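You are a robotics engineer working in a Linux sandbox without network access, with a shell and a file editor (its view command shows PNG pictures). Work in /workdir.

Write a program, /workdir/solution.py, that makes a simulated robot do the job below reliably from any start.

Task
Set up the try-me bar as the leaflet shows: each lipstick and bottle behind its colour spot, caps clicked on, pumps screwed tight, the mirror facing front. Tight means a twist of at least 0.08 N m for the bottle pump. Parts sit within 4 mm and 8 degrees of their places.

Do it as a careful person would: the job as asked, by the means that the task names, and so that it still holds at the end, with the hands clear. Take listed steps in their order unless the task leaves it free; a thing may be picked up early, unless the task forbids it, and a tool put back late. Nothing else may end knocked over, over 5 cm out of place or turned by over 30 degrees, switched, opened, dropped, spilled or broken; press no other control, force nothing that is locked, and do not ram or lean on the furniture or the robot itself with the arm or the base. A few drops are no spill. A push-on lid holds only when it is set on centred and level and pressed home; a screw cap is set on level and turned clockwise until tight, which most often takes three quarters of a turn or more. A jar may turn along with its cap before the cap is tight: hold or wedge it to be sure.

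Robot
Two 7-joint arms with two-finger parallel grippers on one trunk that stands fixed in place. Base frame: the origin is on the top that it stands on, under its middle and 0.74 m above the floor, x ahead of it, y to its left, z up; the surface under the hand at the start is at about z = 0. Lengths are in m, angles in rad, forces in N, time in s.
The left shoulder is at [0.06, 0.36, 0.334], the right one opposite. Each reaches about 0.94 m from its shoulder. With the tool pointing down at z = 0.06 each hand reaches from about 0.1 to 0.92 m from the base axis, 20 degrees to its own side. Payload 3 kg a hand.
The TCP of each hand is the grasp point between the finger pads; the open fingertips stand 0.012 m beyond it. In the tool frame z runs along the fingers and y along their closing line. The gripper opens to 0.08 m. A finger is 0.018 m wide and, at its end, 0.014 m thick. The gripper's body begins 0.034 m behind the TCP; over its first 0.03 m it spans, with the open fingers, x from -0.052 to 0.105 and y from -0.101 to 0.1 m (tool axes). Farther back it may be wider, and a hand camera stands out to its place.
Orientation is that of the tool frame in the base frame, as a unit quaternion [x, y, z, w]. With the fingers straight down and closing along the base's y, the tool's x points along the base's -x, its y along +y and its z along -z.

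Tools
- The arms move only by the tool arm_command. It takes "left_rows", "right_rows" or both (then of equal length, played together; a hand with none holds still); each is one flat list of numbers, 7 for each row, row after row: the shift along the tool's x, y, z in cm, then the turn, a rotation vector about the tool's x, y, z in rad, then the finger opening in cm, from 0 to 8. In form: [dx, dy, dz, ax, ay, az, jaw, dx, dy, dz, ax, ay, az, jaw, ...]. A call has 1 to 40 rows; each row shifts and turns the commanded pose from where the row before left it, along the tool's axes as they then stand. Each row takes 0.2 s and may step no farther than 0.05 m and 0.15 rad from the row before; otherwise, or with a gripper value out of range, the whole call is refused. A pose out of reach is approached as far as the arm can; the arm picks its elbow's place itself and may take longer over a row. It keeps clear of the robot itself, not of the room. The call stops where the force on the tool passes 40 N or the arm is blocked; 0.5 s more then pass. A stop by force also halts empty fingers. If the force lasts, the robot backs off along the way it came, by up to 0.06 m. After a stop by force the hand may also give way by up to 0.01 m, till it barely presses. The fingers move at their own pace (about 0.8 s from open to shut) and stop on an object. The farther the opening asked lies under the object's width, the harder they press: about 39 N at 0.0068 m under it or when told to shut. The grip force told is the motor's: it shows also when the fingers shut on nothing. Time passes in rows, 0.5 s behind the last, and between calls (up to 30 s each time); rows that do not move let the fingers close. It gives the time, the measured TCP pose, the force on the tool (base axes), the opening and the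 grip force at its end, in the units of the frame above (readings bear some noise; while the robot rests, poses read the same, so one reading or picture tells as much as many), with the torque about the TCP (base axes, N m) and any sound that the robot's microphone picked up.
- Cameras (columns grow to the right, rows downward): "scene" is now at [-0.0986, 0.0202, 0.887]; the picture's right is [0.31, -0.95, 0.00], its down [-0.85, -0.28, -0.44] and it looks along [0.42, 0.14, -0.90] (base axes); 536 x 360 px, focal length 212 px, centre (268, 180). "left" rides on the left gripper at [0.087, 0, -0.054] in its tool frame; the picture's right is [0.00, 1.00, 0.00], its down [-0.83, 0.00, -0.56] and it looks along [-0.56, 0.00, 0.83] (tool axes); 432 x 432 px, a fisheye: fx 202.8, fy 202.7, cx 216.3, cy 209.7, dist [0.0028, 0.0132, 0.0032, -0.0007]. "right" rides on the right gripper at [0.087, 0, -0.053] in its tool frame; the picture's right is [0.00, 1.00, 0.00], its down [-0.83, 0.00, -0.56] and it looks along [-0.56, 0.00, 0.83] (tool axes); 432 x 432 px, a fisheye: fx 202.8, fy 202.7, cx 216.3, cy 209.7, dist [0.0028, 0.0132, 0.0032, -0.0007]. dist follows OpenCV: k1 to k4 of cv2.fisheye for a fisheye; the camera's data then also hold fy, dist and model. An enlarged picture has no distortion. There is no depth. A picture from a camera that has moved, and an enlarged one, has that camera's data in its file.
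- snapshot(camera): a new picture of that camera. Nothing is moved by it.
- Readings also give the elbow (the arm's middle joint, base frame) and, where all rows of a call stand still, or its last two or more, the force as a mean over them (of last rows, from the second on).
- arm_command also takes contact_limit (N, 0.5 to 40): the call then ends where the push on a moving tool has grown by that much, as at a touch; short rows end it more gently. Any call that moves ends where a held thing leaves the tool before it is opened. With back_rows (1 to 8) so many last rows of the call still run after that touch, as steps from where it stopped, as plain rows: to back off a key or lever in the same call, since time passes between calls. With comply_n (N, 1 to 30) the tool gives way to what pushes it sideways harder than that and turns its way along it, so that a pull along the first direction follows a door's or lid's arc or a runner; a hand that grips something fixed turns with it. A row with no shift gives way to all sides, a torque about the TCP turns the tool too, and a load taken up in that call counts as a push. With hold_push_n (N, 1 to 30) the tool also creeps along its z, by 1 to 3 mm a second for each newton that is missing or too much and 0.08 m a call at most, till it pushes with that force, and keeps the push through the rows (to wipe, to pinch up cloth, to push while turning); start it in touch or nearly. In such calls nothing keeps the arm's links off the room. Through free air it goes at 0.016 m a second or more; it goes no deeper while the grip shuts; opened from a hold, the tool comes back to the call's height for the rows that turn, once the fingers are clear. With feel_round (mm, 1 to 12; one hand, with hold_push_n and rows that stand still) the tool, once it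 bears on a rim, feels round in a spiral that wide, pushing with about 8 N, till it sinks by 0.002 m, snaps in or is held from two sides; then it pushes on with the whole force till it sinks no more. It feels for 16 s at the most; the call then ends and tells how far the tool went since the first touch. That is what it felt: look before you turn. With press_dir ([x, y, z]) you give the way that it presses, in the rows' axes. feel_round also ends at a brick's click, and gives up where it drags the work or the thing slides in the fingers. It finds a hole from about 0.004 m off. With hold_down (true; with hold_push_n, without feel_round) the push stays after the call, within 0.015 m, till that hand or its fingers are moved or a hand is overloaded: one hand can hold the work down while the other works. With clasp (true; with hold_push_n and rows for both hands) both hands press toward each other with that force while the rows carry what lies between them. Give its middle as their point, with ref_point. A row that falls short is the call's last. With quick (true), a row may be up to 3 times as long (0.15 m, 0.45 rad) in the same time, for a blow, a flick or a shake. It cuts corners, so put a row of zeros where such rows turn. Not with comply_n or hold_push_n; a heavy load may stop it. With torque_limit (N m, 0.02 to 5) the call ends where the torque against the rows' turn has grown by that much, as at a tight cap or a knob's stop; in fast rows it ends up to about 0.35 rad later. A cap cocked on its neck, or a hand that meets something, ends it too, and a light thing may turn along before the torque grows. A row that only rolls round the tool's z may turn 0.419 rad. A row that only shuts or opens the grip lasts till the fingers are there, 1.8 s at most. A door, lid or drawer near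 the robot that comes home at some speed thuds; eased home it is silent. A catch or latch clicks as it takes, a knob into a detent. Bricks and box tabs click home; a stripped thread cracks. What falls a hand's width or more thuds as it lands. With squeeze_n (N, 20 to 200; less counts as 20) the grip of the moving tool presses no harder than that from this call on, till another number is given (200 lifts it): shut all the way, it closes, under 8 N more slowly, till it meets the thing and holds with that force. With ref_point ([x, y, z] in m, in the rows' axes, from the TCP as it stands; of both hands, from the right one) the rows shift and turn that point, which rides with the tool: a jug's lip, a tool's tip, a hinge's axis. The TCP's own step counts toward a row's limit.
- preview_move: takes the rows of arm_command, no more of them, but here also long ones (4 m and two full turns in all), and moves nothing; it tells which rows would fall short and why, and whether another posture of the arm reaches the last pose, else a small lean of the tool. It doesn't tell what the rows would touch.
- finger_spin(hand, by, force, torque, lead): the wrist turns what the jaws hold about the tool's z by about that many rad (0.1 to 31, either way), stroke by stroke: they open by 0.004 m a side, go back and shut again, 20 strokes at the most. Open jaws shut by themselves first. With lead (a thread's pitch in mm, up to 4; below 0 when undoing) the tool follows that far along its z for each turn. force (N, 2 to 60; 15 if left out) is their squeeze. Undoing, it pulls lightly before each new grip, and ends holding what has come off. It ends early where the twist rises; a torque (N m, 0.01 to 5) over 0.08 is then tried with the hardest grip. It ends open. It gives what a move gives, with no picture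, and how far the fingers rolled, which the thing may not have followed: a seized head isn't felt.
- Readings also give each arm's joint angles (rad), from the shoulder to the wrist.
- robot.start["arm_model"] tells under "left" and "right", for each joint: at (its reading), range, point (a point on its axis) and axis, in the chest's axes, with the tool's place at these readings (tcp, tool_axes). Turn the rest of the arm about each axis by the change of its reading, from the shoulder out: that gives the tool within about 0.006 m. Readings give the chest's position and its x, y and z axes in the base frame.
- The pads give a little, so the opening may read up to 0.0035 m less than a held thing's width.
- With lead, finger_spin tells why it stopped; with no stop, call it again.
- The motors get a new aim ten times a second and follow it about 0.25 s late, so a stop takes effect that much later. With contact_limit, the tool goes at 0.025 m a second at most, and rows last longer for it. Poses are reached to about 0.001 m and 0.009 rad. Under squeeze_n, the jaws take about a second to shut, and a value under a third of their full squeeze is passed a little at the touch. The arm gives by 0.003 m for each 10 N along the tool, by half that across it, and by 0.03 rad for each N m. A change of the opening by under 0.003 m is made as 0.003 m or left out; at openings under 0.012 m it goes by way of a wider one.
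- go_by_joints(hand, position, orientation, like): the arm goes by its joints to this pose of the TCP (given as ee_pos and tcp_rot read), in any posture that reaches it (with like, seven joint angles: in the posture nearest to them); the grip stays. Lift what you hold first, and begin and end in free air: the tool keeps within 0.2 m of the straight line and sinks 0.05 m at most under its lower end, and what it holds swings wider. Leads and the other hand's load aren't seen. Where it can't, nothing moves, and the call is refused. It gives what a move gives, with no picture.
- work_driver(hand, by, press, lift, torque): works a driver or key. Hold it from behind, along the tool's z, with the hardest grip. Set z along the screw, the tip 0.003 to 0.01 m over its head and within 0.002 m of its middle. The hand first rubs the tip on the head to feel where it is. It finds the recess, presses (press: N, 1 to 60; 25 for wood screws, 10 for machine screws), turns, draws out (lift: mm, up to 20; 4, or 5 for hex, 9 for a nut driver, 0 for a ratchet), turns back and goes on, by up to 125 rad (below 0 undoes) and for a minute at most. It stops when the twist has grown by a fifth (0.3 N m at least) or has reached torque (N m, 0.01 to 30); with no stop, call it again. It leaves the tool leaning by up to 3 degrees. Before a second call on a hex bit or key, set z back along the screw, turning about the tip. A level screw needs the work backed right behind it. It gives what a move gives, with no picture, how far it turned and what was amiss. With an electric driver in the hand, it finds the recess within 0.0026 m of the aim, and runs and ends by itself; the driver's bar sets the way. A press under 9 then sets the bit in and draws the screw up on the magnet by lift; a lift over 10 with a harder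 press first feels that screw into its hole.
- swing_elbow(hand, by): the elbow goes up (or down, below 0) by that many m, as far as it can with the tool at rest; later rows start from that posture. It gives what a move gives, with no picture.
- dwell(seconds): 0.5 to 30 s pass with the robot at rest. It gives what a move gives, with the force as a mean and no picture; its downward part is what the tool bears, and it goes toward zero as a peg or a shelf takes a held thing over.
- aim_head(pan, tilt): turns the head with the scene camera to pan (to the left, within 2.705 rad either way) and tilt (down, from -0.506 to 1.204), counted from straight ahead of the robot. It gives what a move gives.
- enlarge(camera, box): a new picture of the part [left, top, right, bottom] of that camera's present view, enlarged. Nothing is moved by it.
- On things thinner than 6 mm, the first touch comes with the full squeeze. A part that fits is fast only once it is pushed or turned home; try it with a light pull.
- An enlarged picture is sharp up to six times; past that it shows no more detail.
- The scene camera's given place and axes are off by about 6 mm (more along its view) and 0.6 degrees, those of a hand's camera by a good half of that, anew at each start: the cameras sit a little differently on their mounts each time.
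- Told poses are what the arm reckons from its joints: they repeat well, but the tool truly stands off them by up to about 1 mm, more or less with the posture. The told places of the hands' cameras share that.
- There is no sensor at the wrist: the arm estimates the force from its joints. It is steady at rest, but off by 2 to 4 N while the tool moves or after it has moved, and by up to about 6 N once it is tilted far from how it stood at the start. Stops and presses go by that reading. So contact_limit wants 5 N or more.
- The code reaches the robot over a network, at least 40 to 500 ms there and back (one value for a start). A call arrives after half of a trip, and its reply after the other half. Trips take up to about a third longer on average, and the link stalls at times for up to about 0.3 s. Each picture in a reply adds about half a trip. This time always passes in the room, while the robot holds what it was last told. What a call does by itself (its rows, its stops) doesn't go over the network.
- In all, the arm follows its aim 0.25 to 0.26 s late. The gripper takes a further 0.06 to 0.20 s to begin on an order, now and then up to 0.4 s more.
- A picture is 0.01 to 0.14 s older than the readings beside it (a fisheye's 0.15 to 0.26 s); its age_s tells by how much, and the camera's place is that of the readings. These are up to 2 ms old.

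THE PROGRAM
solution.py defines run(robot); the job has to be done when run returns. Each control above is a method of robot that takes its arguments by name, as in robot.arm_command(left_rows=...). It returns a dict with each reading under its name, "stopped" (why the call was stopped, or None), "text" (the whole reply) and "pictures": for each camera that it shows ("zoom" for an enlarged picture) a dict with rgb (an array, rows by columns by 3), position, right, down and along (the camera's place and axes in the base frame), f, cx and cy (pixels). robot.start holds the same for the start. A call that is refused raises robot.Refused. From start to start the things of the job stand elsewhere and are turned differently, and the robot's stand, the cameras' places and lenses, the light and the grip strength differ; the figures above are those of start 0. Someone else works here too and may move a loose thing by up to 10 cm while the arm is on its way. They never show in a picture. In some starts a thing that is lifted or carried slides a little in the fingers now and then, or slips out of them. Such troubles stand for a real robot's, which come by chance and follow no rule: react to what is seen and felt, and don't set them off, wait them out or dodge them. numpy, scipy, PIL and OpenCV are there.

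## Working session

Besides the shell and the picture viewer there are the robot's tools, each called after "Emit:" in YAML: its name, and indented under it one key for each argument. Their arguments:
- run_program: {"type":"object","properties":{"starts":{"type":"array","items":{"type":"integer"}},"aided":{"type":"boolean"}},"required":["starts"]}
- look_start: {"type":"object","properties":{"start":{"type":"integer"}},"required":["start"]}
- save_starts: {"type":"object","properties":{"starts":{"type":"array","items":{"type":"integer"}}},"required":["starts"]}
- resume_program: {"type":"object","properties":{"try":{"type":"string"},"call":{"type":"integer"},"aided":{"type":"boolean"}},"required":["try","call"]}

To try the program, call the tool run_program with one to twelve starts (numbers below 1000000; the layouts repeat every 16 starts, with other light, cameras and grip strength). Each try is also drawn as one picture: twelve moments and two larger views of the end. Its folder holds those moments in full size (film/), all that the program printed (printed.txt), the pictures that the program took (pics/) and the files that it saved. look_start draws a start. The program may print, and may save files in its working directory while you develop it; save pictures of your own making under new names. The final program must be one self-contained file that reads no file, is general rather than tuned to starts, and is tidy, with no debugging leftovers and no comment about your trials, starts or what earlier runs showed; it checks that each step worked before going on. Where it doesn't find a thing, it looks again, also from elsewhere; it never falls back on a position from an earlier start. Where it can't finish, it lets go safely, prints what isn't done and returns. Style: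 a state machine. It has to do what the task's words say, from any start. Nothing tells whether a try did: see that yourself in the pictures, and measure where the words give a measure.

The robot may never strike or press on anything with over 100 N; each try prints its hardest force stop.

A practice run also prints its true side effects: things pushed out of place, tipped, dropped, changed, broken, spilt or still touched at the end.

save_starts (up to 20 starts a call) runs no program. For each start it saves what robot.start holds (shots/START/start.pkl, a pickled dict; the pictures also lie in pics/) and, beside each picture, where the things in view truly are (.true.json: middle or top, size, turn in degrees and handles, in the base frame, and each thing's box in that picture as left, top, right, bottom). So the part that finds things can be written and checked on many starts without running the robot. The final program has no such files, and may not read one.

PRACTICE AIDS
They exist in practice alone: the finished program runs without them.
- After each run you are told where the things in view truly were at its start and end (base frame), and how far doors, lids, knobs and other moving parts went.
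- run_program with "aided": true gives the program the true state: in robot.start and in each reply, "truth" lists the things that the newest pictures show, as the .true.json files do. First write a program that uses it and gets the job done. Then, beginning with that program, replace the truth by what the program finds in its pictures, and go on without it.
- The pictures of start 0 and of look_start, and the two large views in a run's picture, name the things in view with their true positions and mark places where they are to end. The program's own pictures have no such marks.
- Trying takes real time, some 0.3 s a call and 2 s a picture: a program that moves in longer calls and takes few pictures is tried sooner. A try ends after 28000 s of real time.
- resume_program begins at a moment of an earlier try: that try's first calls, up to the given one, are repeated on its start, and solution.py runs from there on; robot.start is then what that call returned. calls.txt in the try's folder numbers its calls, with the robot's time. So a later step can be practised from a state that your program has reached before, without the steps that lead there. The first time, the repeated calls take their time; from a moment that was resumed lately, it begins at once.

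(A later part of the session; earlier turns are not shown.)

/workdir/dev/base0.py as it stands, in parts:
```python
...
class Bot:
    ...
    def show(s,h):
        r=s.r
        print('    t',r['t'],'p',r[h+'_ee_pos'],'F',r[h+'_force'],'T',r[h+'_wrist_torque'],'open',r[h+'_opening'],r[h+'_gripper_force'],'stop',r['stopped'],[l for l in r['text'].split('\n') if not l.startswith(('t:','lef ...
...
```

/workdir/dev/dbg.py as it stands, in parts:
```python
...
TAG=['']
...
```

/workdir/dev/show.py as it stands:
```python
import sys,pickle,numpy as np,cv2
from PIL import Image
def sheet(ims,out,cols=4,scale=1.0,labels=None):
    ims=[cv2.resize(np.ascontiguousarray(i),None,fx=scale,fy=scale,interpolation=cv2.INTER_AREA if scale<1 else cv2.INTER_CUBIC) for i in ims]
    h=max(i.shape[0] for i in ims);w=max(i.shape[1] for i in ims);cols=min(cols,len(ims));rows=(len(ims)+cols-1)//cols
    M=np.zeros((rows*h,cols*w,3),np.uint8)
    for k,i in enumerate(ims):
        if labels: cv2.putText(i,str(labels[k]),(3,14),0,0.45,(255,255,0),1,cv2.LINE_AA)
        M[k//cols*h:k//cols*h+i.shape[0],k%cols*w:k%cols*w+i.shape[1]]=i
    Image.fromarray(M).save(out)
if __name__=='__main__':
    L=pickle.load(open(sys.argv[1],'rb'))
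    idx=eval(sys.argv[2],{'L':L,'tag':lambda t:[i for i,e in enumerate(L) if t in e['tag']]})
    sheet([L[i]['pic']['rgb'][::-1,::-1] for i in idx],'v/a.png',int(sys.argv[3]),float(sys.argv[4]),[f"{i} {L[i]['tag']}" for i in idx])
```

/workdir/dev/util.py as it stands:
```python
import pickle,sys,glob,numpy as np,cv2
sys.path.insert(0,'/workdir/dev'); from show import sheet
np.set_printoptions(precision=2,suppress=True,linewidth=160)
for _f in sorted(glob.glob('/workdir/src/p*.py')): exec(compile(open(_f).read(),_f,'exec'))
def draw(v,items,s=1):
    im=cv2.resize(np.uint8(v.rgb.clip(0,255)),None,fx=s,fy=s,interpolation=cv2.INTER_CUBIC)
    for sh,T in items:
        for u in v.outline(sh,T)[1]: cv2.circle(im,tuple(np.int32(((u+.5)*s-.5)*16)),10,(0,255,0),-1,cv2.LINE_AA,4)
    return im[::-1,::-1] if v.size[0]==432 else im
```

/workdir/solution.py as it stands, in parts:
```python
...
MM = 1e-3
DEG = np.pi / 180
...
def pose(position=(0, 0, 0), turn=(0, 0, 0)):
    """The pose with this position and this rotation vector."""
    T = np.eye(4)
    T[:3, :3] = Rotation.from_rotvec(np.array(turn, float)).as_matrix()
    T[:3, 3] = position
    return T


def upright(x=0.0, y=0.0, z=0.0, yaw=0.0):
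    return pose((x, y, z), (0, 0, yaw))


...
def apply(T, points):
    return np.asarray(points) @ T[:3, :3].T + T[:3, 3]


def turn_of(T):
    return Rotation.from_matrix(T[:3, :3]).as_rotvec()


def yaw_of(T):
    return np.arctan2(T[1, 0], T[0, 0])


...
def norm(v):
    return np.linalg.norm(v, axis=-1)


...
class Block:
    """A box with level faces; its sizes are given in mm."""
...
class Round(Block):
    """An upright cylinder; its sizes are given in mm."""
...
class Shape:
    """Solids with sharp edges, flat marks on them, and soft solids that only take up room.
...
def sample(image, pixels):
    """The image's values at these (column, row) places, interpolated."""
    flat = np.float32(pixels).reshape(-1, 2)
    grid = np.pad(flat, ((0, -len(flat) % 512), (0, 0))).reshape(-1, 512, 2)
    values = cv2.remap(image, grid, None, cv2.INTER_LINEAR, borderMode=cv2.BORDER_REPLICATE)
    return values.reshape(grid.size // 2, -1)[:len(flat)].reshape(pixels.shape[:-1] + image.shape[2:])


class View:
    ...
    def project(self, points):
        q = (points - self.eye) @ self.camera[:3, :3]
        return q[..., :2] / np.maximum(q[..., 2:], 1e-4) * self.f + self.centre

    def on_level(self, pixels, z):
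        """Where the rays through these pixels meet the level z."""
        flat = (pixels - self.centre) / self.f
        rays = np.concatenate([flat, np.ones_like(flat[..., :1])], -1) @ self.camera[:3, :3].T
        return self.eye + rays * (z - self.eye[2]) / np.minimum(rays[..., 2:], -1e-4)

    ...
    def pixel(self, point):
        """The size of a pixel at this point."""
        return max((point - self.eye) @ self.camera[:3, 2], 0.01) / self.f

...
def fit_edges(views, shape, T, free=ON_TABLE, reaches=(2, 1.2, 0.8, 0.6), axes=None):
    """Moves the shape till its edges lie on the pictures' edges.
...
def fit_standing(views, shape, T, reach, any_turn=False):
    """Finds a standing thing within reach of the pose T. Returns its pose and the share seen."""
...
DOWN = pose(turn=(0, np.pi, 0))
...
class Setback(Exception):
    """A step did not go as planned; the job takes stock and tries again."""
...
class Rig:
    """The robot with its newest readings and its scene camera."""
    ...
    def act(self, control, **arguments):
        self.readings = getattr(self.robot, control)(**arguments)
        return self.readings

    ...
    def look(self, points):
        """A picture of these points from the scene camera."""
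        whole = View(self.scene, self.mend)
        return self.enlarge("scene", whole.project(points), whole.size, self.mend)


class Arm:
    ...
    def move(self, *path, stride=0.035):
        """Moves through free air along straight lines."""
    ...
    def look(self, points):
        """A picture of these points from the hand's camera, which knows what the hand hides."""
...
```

```bash
cd /workdir; D=$(ls -d runs/* | tail -1); grep -v "^{'name" $D/printed.txt | cut -c1-420; python3 dev/show.py $D/log.pkl "range(len(L))" 7 0.56
```

```text
pecan
    t=10.2 r {'contact_limit': 8} p=[ 437.  -121.8   55.3] F=[0.6, 0.5, 0.6] T=[-0.08, 0.04, 0.1] o=52.0/0.1  
    t=11.6 r {'squeeze_n': 200} p=[ 436.9 -121.9   55.2] F=[0.4, 0.4, 0.4] T=[-0.05, 0.04, 0.1] o=35.7/43.1  
    t=20.6 r {'contact_limit': 8} p=[410.8 126.4  64.9] F=[3.1, 0.4, 2.3] T=[0.04, 0.27, 0.15] o=35.7/43.3 stopped in row 15 (right hand): the force on the tool changed by as much as was asked; the commanded pose now lies on the row's line, as far along as the tool got ["stopped in row 15 (right hand): the force on the tool changed by as much as was asked; the commanded pose now lies on the row's line, as far along a
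  foot z 9.899999999999991 lateral [-0.62  0.3 ]
  released dz 0.0
  aim err [ 0.7 -0.7  0. ]
buff
    t=32.1 r {'contact_limit': 8} p=[ 437.7 -183.6   55.8] F=[1.3, 1.4, 1.9] T=[-0.02, 0.15, 0.14] o=51.7/0.0  
    t=33.5 r {'squeeze_n': 200} p=[ 438.7 -183.5   55.9] F=[0.6, 1.1, 1.4] T=[-0.12, 0.07, 0.13] o=35.9/42.9  
    t=45.9 r {'contact_limit': 8} p=[398.3 191.3  65.9] F=[0.6, -1.3, 2.7] T=[0.21, 0.03, 0.01] o=35.9/43.1 stopped in row 15 (right hand): the force on the tool changed by as much as was asked; the commanded pose now lies on the row's line, as far along as the tool got ["stopped in row 15 (right hand): the force on the tool changed by as much as was asked; the commanded pose now lies on the row's line, as far along 
  foot z 10.900000000000006 lateral [0.58 0.63]
  released dz 0.0
  aim err [ 0.  -0.5  0.4]
pump
    t=56.9 r {'contact_limit': 8} p=[ 357.  -185.3   70.3] F=[1.6, -0.1, 2.0] T=[0.04, 0.11, 0.07] o=40.7/0.0  
    t=58.3 r {'squeeze_n': 200} p=[ 357.  -185.3   70.3] F=[1.8, -0.1, 2.1] T=[0.03, 0.14, 0.04] o=24.6/43.0  
    t=74.5 r {'contact_limit': 8} p=[397.6 191.3  92.4] F=[1.9, 1.5, 1.4] T=[0.01, 0.06, 0.11] o=24.6/42.5 stopped in row 35 (right hand): the force on the tool changed by as much as was asked; the commanded pose now lies on the row's line, as far along as the tool got ["stopped in row 35 (right hand): the force on the tool changed by as much as was asked; the commanded pose now lies on the row's line, as far along a
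  foot z 77.89999999999999 lateral [-0.12  0.63]
    t=76.1 r {'hold_push_n': 5} p=[397.8 191.1  92.4] F=[1.2, 1.0, 4.9] T=[0.0, 0.07, 0.11] o=24.6/43.1  
None
    t=118.3 r {'by': 12, 'force': 20, 'torque': 0.12, 'lead': 3} p=[397.2 190.7  86.4] F=[0.9, 0.6, 1.5] T=[0.09, -0.05, 0.05] o=39.1/0.0  ['fingers rolled: 12.008', 'strokes: 5']
-0.7921971272225226 [1.115, 0.632, -0.099, 1.834, 0.096, 0.679, 1.752]
    t=140.8 r {'by': 12, 'force': 20, 'torque': 0.12, 'lead': 3} p=[397.8 189.9  86.1] F=[0.3, 0.5, 0.2] T=[0.07, -0.12, -0.05] o=39.1/0.1 the twist at the wrist rose to the torque asked for ['fingers rolled: 0.384', 'strokes: 2', 'stopped: the twist at the wrist rose to the torque asked for']
1.7946062163368375 [0.646, 0.675, 0.398, 1.829, -0.374, 0.707, -0.543]
  released dz 0.0
  aim err [ 0.3 -0.3  0.1]
pump
    t=156.1 r {'contact_limit': 8} p=[ 349.7 -248.9   72.9] F=[2.6, 1.4, 4.7] T=[-0.43, 0.18, 0.03] o=42.1/0.2  
    t=157.7 r {'squeeze_n': 200} p=[ 349.7 -249.2   72.5] F=[1.2, 0.5, 1.9] T=[-0.16, 0.06, 0.1] o=24.6/43.5  
    t=172.1 r {'contact_limit': 8} p=[411.8 126.3  94.6] F=[0.6, -0.9, 0.9] T=[-0.04, -0.12, 0.14] o=24.6/43.4 stopped in row 34 (right hand): the force on the tool changed by as much as was asked; the commanded pose now lies on the row's line, as far along as the tool got ["stopped in row 34 (right hand): the force on the tool changed by as much as was asked; the commanded pose now lies on the row's line, as far alo
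  foot z 80.10000000000001 lateral [0.38 0.2 ]
    t=173.7 r {'hold_push_n': 5} p=[411.7 126.5  94.6] F=[0.2, -1.5, 4.3] T=[-0.09, -0.11, 0.18] o=24.6/43.3  
None
    t=216.0 r {'by': 12, 'force': 20, 'torque': 0.12, 'lead': 3} p=[411.2 126.9  88.2] F=[1.9, -0.8, -0.8] T=[0.07, 0.01, 0.13] o=38.9/0.0  ['fingers rolled: 12.008', 'strokes: 5']
-0.7921978192491812 [1.107, 0.529, -0.159, 2.023, 0.145, 0.606, 1.641]
    t=238.8 r {'by': 12, 'force': 20, 'torque': 0.12, 'lead': 3} p=[411.4 126.9  87.7] F=[0.7, 1.1, -0.2] T=[0.01, 0.03, 0.21] o=38.9/0.1 the twist at the wrist rose to the torque asked for ['fingers rolled: 0.209', 'strokes: 2', 'stopped: the twist at the wrist rose to the torque asked for']
1.8046046914727882 [0.616, 0.553, 0.33, 2.016, -0.3, 0.623, -0.658]
  released dz 0.0
  aim err [-0.7 -0.4  0.1]
pot
    t=254.3 r {'contact_limit': 8} p=[ 556.  -182.7   49.1] F=[0.3, 0.1, 2.5] T=[0.04, 0.03, 0.01] o=52.0/0.0  
    t=255.7 r {'squeeze_n': 200} p=[ 556.  -182.7   49.1] F=[0.4, 0.0, 2.5] T=[0.04, 0.02, 0.01] o=35.2/42.7  
    t=264.7 r {'contact_limit': 8} p=[444.6 -27.5  60.9] F=[0.9, -0.1, 1.4] T=[-0.02, -0.02, 0.03] o=35.2/42.5 stopped in row 16 (right hand): the force on the tool changed by as much as was asked; the commanded pose now lies on the row's line, as far along as the tool got ["stopped in row 16 (right hand): the force on the tool changed by as much as was asked; the commanded pose now lies on the row's line, as far alo
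  foot z 11.899999999999999 lateral [0.36 0.95]
  released dz 0.1999999999999988
  aim err [-0.6 -0.9  0.2]
mirror
    t=283.1 l {'contact_limit': 8} p=[396.5 485.1 109.7] F=[-0.2, 1.4, 0.8] T=[-0.14, -0.06, 0.0] o=22.5/0.2  
    t=284.6 l {'squeeze_n': 200} p=[396.5 485.  109.7] F=[-0.3, 1.4, 0.9] T=[-0.19, -0.02, -0.02] o=5.7/42.9  
    t=294.8 l {'contact_limit': 8} p=[440.8  47.8 115.9] F=[-0.3, 0.3, 0.8] T=[-0.16, -0.04, -0.02] o=5.7/43.6 stopped in row 17 (left hand): the force on the tool changed by as much as was asked; the commanded pose now lies on the row's line, as far along as the tool got ["stopped in row 17 (left hand): the force on the tool changed by as much as was asked; the commanded pose now lies on the row's line, as far along
  foot z 10.900000000000006 lateral [ 0.61 -0.58]
  released dz 0.0
  aim err [-0.6  0.6 -0.3]
ruby
    t=306.6 l {'contact_limit': 8} p=[482.3 340.8  38.5] F=[-0.2, 1.3, 0.6] T=[-0.28, -0.06, -0.04] o=35.7/0.0  
    t=308.1 l {'squeeze_n': 200} p=[482.2 340.8  38.5] F=[-0.4, 1.3, 0.8] T=[-0.29, -0.07, -0.04] o=19.1/43.0  
    t=319.3 l {'contact_limit': 8} p=[333.6 164.   54.5] F=[-0.5, 0.9, 0.0] T=[-0.07, -0.17, 0.02] o=19.1/43.2 stopped in row 13 (left hand): the force on the tool changed by as much as was asked; the commanded pose now lies on the row's line, as far along as the tool got ["stopped in row 13 (left hand): the force on the tool changed by as much as was asked; the commanded pose now lies on the row's line, as far along
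  foot z 15.0 lateral [-0.3   0.17]
  released dz 0.0
  aim err [-0.1  0.4 -0.4]
cap
    t=331.8 l {'contact_limit': 8} p=[238.5  28.1  32.9] F=[1.5, 0.4, 0.1] T=[-0.03, 0.13, 0.0] o=36.1/0.1  
    t=333.2 l {'squeeze_n': 200} p=[238.4  28.1  32.9] F=[1.6, 0.4, 0.1] T=[-0.04, 0.14, -0.02] o=0.0/33.8  
    t=344.3 l {'contact_limit': 8} p=[333.7 163.4  98.8] F=[1.1, 1.1, 0.2] T=[-0.19, 0.04, -0.1] o=0.0/33.3 stopped in row 16 (left hand): the force on the tool changed by as much as was asked; the commanded pose now lies on the row's line, as far along as the tool got ["stopped in row 16 (left hand): the force on the tool changed by as much as was asked; the commanded pose now lies on the row's line, as far along as
  foot z 66.8 lateral [-0.2  -0.43]
    t=346.1 l {'hold_push_n': 8} p=[333.6 163.4  98.7] F=[-0.2, 0.8, 5.1] T=[-0.12, -0.05, -0.1] o=0.0/33.4  
    t=347.7 l {'hold_push_n': 14} p=[334.5 162.8  98.9] F=[-1.8, 2.7, 12.5] T=[-0.16, 0.01, -0.1] o=0.0/33.7  
    t=349.3 l {'hold_push_n': 20} p=[335.5 162.6  98.9] F=[-2.7, 3.6, 20.3] T=[-0.22, 0.02, -0.11] o=0.0/33.7  
    t=350.9 l {'hold_push_n': 28} p=[335.2 161.5  98.8] F=[-3.5, 3.5, 26.7] T=[-0.13, 0.05, -0.11] o=0.0/32.8  
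  released dz -0.10000000000000286
Traceback (most recent call last):
  File "solution.py", line 521, in run
    try: _run(robot)
         ~~~~^^^^^^^
  File "solution.py", line 488, in run
    L.look(cube(L.tool,.035)); rel(L,20)
                               ~~~^^^^^^
  File "solution.py", line 468, in rel
    z=a.tool[2,3]; a.grip((w+12)*MM); print('  released dz',(a.tool[2,3]-z)/MM); a.move(raised(a.aim,.06)); print('  aim err',(a.tool-a.aim)[:3,3]/MM); a.look(cube(raised(a.aim,-.06),.035))
                                                                                 ~~~~~~^^^^^^^^^^^^^^^^^^^
  File "solution.py", line 420, in move
    raise Setback(f"the {self.side} arm did not get there ({stopped or 'out of reach'})")
<run_path>.Setback: the left arm did not get there (out of reach)
```

View /workdir/v/a.png

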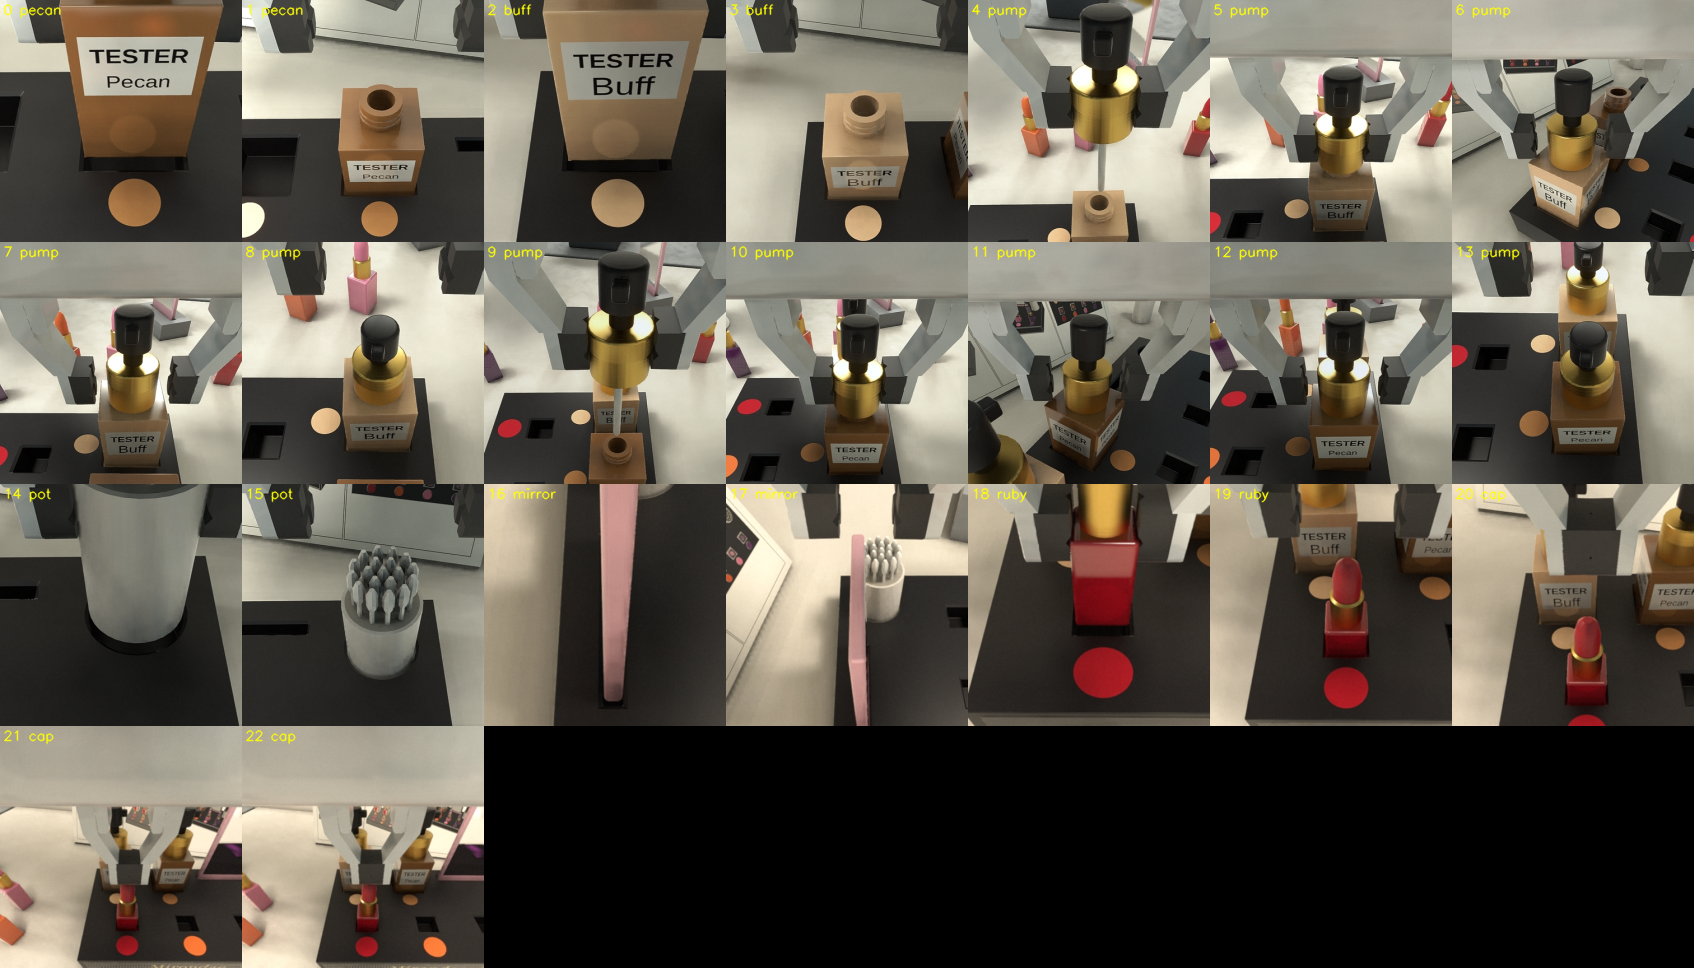

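```bash
cd /workdir
cat > src/p4_things.py <<'E'


# ---------------------------------------------------------------- the things of the job

BAR_TOP = 32
LIPSTICK_COLUMNS, BOTTLE_COLUMNS = (-99, -33, 33, 99), (-112, -46)
SPOTS = ([Round(22, BAR_TOP, BAR_TOP, x, -56) for x in LIPSTICK_COLUMNS]
         + [Round(20, BAR_TOP, BAR_TOP, x, 8) for x in BOTTLE_COLUMNS])
SPOT_PLACES = np.array([spot.middle for spot in SPOTS])
BAR = Shape([], [*SPOTS, Block(290, 144, BAR_TOP, BAR_TOP)], [Block(290, 144, 0, BAR_TOP)], 2 * np.pi, 3 * MM)
E
cat > src/p5_find.py <<'E'


# ---------------------------------------------------------------- finding things

def area(x0, x1, y0, y1, high=0.0):
    """The corners of a stretch of the table."""
    return np.array(list(itertools.product((x0, x1), (y0, y1), (0, high))))


def disc(radius):
    return cv2.getStructuringElement(cv2.MORPH_ELLIPSE, (2 * int(radius) + 1,) * 2)


def peaks(response, apart, floor, most):
    """The (column, row) of the highest local maxima."""
    rows, columns = np.nonzero((response >= cv2.dilate(response, disc(apart))) & (response > floor))
    order = np.argsort(-response[rows, columns])[:most]
    return np.c_[columns[order], rows[order]]


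def find_bar(view):
    """The bar's pose, from its pattern of bright spots on black, or None."""
    cell = 2 * MM
    corners = view.on_level(np.array(list(itertools.product(*zip((0, 0), view.size)))), 0)
    low, high = np.maximum(corners.min(0), -1), np.minimum(corners.max(0), 1)
    x, y = np.meshgrid(np.arange(low[0], high[0], cell), np.arange(low[1], high[1], cell))
    plan = sample(view.tone, view.project(np.dstack([x, y, 0 * x + BAR_TOP * MM]))).max(-1)
    ring = disc(8) - np.pad(disc(7), 1)
    spotty = (cv2.erode(plan, disc(3)) - cv2.dilate(plan, ring)).clip(0)
    spots = low[:2] + cell * peaks(cv2.GaussianBlur(spotty, (0, 0), 1.5), 5, 0.02, 40)
    near_spot = np.minimum(cv2.dilate(spotty, disc(2)), 0.3)
    best, most = None, 1.3
    for a, b in itertools.permutations(spots, 2):
        if abs(norm(b - a) - norm(SPOT_PLACES[3] - SPOT_PLACES[0])) < 10 * MM:
            T = upright(*(a + b) / 2, yaw=np.arctan2(*(b - a)[::-1])) @ upright(y=-SPOT_PLACES[0, 1])
            score = sample(near_spot, (apply(T, SPOT_PLACES) - low)[:, :2] / cell).sum()
            if score > most:
                best, most = T, score
    return None if best is None else fit_standing([view], BAR, best, 4 * MM)[0]


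def calibrate(views, bar, bar_known=False):
    """The correction of a camera's told pose, and the bar's pose, from that camera's views of the bar."""
    sights = []
    for view in views:
        T = fit_standing([view], BAR, bar, 25 * MM)[0]
        T, seen = fit_edges([view], BAR, T, [1] * 6, (4, 3, 2, 1.2, 0.8, 0.6))
        if seen > 0.5:
            sights.append((view, view.project(apply(T, SPOT_PLACES))))
    if len(sights) < min(3, len(views)):
        raise Setback("a camera does not show the bar well enough")

    def misses(x):
        spots = apply(bar @ upright(x[6], x[7], 0, x[8]), SPOT_PLACES)
        found = [x[:3] / (6 * MM), x[3:6] / (0.6 * DEG), x[6:] / (1e-5 if bar_known else 0.05)]
        for view, pixels in sights:
            view.camera = view.told @ pose(x[:3], x[3:6])
            found.append((view.project(spots) - pixels).ravel() * view.pixel(spots.mean(0)) / (0.3 * MM))
        return np.concatenate(found)

    x = least_squares(misses, np.zeros(9), x_scale=MM, loss="soft_l1").x
    return pose(x[:3], x[3:6]), bar @ upright(x[6], x[7], 0, x[8])
E
cat > dev/exp2.py <<'E'

def run(robot):
    rig=Rig(robot); L,R=rig.arms; truth={}
    def note(r):
        for t in r.get('truth',[]): truth[(t['name'],tuple(t['centre']))]=t
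    note(robot.start)
    def at(T,z): T=T.copy(); T[2,3]=z; return T
    park=lambda a: upright(.36,.62*a.sign,.34,.6*a.sign)@DOWN
    for a in rig.arms: a.move(at(a.aim,.34),park(a))
    r=rig.act('aim_head',pan=0.1,tilt=1.08); print(list(r['pictures']))
    r=robot.snapshot(camera='scene'); note(r); rig.scene=r['pictures']['scene']
    TAG[0]='over'; bar=find_bar(rig.look(area(.15,.6,-.3,.35))); print(bar[:2,3]*1000,yaw_of(bar)/DEG)
    bars=[]
    for a in rig.arms:
        V=[]; TAG[0]='cal'
        for yaw in (30,-30,-90,-150):
            T=upright(*bar[:2,3],.25,yaw*DEG*a.sign)@upright(.02)@DOWN
            a.move(T); V.append(a.look(apply(bar,BAR.corners*1.15)))
        a.mend,b=calibrate(V,bar); bars.append(b); print(a.side,a.mend[:3,3]*1000,turn_of(a.mend)*1000,b[:2,3]*1000,yaw_of(b)/DEG)
        s=a.sign; TAG[0]='hand'
        for x,y,yaw in ((.33,.1,-80),(.33,.08,45),(.52,.22,90),(.45,.45,0)):
            a.move(upright(x,y*s,.29,yaw*DEG*s)@DOWN)
            if yaw<0: a.look(area(.1,.32,-.1*s,.25*s,.04))
            else: a.look(area(.2,.6,.2*s,.55*s,.1))
            if yaw<=0: note(robot.snapshot(camera=a.side))
        a.move(park(a))
    TAG[0]='scal'; rig.mend,_=calibrate([rig.look(apply(bar,BAR.corners*1.15))],bars[0],True); print(rig.mend[:3,3]*1000,turn_of(rig.mend)*1000)
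    TAG[0]='tile'
    for x in (.1,.3,.5):
        for y in (-.52,-.14,.24): rig.look(area(x-.01,x+.21,y-.01,y+.39,.04))
    TAG[0]='leaf'; rig.look(area(.42,.75,-.3,.4,.27))
    _pk.dump(dict(truth=list(truth.values()),bar=bars[0]),open('truth.pkl','wb')); print(len(truth))
E
cat src/p[12345]_*.py dev/exp2.py dev/dbg.py | sed 's/^    if o or r\[.stopped.\] or _extra(r):/    if 0:/' > solution.py
```

```text
(no output)
```

Emit:
run_program:
  starts: [7,8]
  aided: true

```text
start 7: the program ran to its end; ended at 73 s after 54 calls; force stops 0; side effects: none; picture: runs/010_start7/film.png
truly, at the start (base frame, m): try-me bar middle [0.36, -0.033, 0.016], turned -93.0 degrees; ruby tester lipstick middle [0.444, 0.254, 0.035], turned -82.0 degrees; coral tester lipstick middle [0.197, 0.046, 0.035], turned -88.0 degrees; petal tester lipstick middle [0.323, 0.151, 0.035], turned -119.0 degrees; plum tester lipstick middle [0.233, 0.241, 0.035], turned -39.0 degrees; buff tester bottle middle [0.41, -0.38, 0.037], turned -107.0 degrees; pecan tester bottle middle [0.415, -0.242, 0.037], turned -67.0 degrees; tester mirror middle [0.36, 0.324, 0.067], turned -113.0 degrees; swab pot middle [0.536, -0.282, 0.039], turned 107.0 degrees; lipstick cap middle [0.247, 0.054, 0.021], turned -89.0 degrees; lipstick cap middle [0.229, -0.031, 0.021], turned 72.0 degrees; lipstick cap middle [0.316, -0.223, 0.021], turned 68.0 degrees; lipstick cap middle [0.167, -0.128, 0.021], turned 70.0 degrees; bottle pump middle [0.332, -0.325, 0.052], turned -112.0 degrees; bottle pump middle [0.307, -0.384, 0.052], turned -112.0 degrees; try-me bar leaflet middle [0.582, -0.016, 0.133], turned -90.0 degrees
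truly, at the end (base frame, m): try-me bar middle [0.36, -0.033, 0.016], turned -93.0 degrees; ruby tester lipstick middle [0.444, 0.254, 0.035], turned -82.0 degrees; coral tester lipstick middle [0.197, 0.046, 0.035], turned -88.0 degrees; petal tester lipstick middle [0.323, 0.151, 0.035], turned -119.0 degrees; plum tester lipstick middle [0.233, 0.241, 0.035], turned -39.0 degrees; buff tester bottle middle [0.41, -0.38, 0.037], turned -107.0 degrees; pecan tester bottle middle [0.415, -0.242, 0.037], turned -67.0 degrees; tester mirror middle [0.36, 0.324, 0.067], turned -113.0 degrees; swab pot middle [0.536, -0.282, 0.039], turned 107.0 degrees; lipstick cap middle [0.247, 0.054, 0.021], turned -89.0 degrees; lipstick cap middle [0.229, -0.031, 0.021], turned 72.0 degrees; lipstick cap middle [0.316, -0.223, 0.021], turned 68.0 degrees; lipstick cap middle [0.167, -0.128, 0.021], turned 70.0 degrees; bottle pump middle [0.332, -0.325, 0.052], turned -112.0 degrees; bottle pump middle [0.307, -0.384, 0.052], turned -112.0 degrees; shipping label middle [0.22, 0.59, 0.075], turned -90.0 degrees
[]
[350.56 -37.77] -93.45339918264919
left [-1.75 -1.41  0.47] [ 2.78 -0.26  0.34] [359.38 -33.24] -93.76652484634697
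right [ 2.28 -0.41 -0.71] [-7.3  -0.43  1.04] [359.27 -33.61] -93.1239457378537
[ 0.8   1.74 -5.9 ] [11.29 -4.85  5.17]
20

start 8: the program ran to its end; ended at 76 s after 54 calls; force stops 0; side effects: none; picture: runs/010_start8/film.png
truly, at the start (base frame, m): try-me bar middle [0.391, 0.019, 0.016], turned -87.0 degrees; ruby tester lipstick middle [0.435, 0.333, 0.035], turned -43.0 degrees; coral tester lipstick middle [0.339, 0.219, 0.035], turned -108.0 degrees; petal tester lipstick middle [0.446, 0.216, 0.035], turned -60.0 degrees; plum tester lipstick middle [0.247, 0.215, 0.035], turned -66.0 degrees; buff tester bottle middle [0.407, -0.254, 0.037], turned -88.0 degrees; pecan tester bottle middle [0.41, -0.195, 0.037], turned -61.0 degrees; tester mirror middle [0.307, 0.444, 0.067], turned -68.0 degrees; swab pot middle [0.506, -0.217, 0.039], turned 93.0 degrees; bottle pump middle [0.283, -0.199, 0.052], turned -64.0 degrees; bottle pump middle [0.311, -0.257, 0.052], turned -64.0 degrees; try-me bar leaflet middle [0.606, 0.051, 0.133], turned -87.0 degrees; broad security case middle [0.445, -0.39, 0.038], turned -86.0 degrees; mirror rest middle [0.304, 0.443, 0.011], turned -68.0 degrees; slim security case middle [0.445, -0.495, 0.046], turned -98.0 degrees; pump holder middle [0.297, -0.228, 0.028], turned -64.0 degrees
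truly, at the end (base frame, m): try-me bar middle [0.391, 0.019, 0.016], turned -87.0 degrees; ruby tester lipstick middle [0.435, 0.333, 0.035], turned -43.0 degrees; coral tester lipstick middle [0.339, 0.219, 0.035], turned -108.0 degrees; petal tester lipstick middle [0.446, 0.216, 0.035], turned -60.0 degrees; plum tester lipstick middle [0.247, 0.215, 0.035], turned -66.0 degrees; buff tester bottle middle [0.407, -0.254, 0.037], turned -88.0 degrees; pecan tester bottle middle [0.41, -0.195, 0.037], turned -61.0 degrees; tester mirror middle [0.307, 0.444, 0.067], turned -68.0 degrees; swab pot middle [0.506, -0.217, 0.039], turned 93.0 degrees; lipstick cap middle [0.198, 0.107, 0.021], turned 113.0 degrees; lipstick cap middle [0.246, 0.064, 0.021], turned -1.0 degrees; bottle pump middle [0.283, -0.199, 0.052], turned -64.0 degrees; bottle pump middle [0.311, -0.257, 0.052], turned -64.0 degrees; shipping label middle [0.22, 0.69, 0.075], turned -90.0 degrees; label feeder middle [0.246, 0.69, 0.038], turned -90.0 degrees; squat case lid middle [0.27, -0.59, 0.015], turned -85.0 degrees
[]
[402.32  16.25] -86.08717392280862
left [-5.89 -0.84  1.92] [2.28 4.15 3.02] [391.33  18.93] -86.2476692858138
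right [2.42 2.64 0.96] [-2.9  -1.62 -1.38] [392.08  18.8 ] -86.64133866334525
[-0.36  3.82  6.04] [-5.53 -4.17  1.86]
24
```

```bash
cd /workdir; D=$(ls -d runs/* | tail -1); python3 dev/show.py $D/log.pkl "tag('hand')[3:]+tag('tile')+tag('leaf')" 5 0.66
```

```text
(no output)
```

View /workdir/v/a.png

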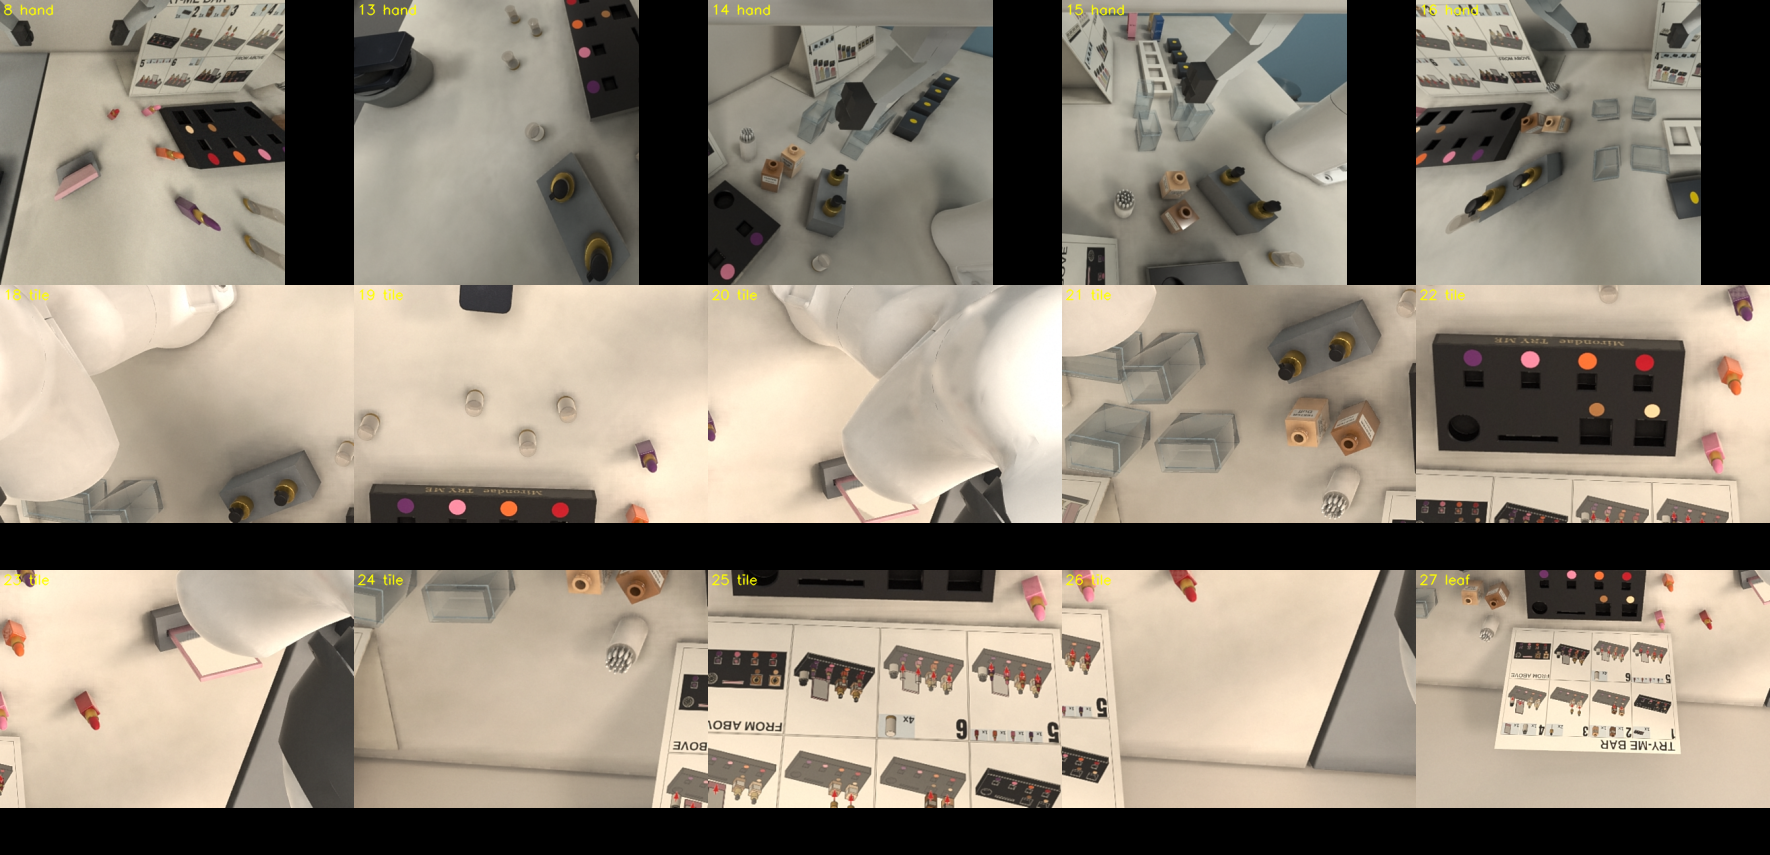

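```bash
cd /workdir; python3 - <<'E'
s=open('dev/exp2.py').read()
s=s.replace("upright(.36,.62*a.sign,.34,.6*a.sign)@DOWN","upright(.45,.42*a.sign,.40)@DOWN")
s=s.replace("""        for yaw in (30,-30,-90,-150):
            T=upright(*bar[:2,3],.25,yaw*DEG*a.sign)@upright(.02)@DOWN""","""        for yaw,dx,dy,z in ((30,.04,.08,.27),(0,.02,-.06,.21),(-90,0,.07,.2),(-90,.02,-.1,.29),(-150,-.02,0,.23)):
            T=upright(bar[0,3]+dx,bar[1,3]+dy*a.sign,z,yaw*DEG*a.sign)@DOWN""")
s=s.replace("((.33,.1,-80),(.33,.08,45),(.52,.22,90),(.45,.45,0))","((.3,.08,-80),(.42,.3,70),(.55,.29,105),(.45,.45,0),(.48,.6,-91))")
s=s.replace("if yaw<0: a.look","if yaw==-80: a.look").replace("a.move(upright(x,y*s,.29,","a.move(upright(x,y*s,.31,").replace("area(.2,.6,.2*s,.55*s,.1)","area(.22,.55,.28*s,.56*s,.06)")
s=s.replace("; print(list(r['pictures']))","").replace("; print(bar[:2,3]*1000,yaw_of(bar)/DEG)","").replace("a.side,a.mend[:3,3]*1000,turn_of(a.mend)*1000,b[:2,3]*1000,yaw_of(b)/DEG","b[:2,3]*1000,round(yaw_of(b)/DEG,2)").replace("; print(rig.mend[:3,3]*1000,turn_of(rig.mend)*1000)","").replace("; print(len(truth))","")
open('dev/exp2.py','w').write(s)
E
cat src/p[12345]_*.py dev/exp2.py dev/dbg.py | sed 's/^    if o or r\[.stopped.\] or _extra(r):/    if 0:/' > solution.py
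```

```text
(no output)
```

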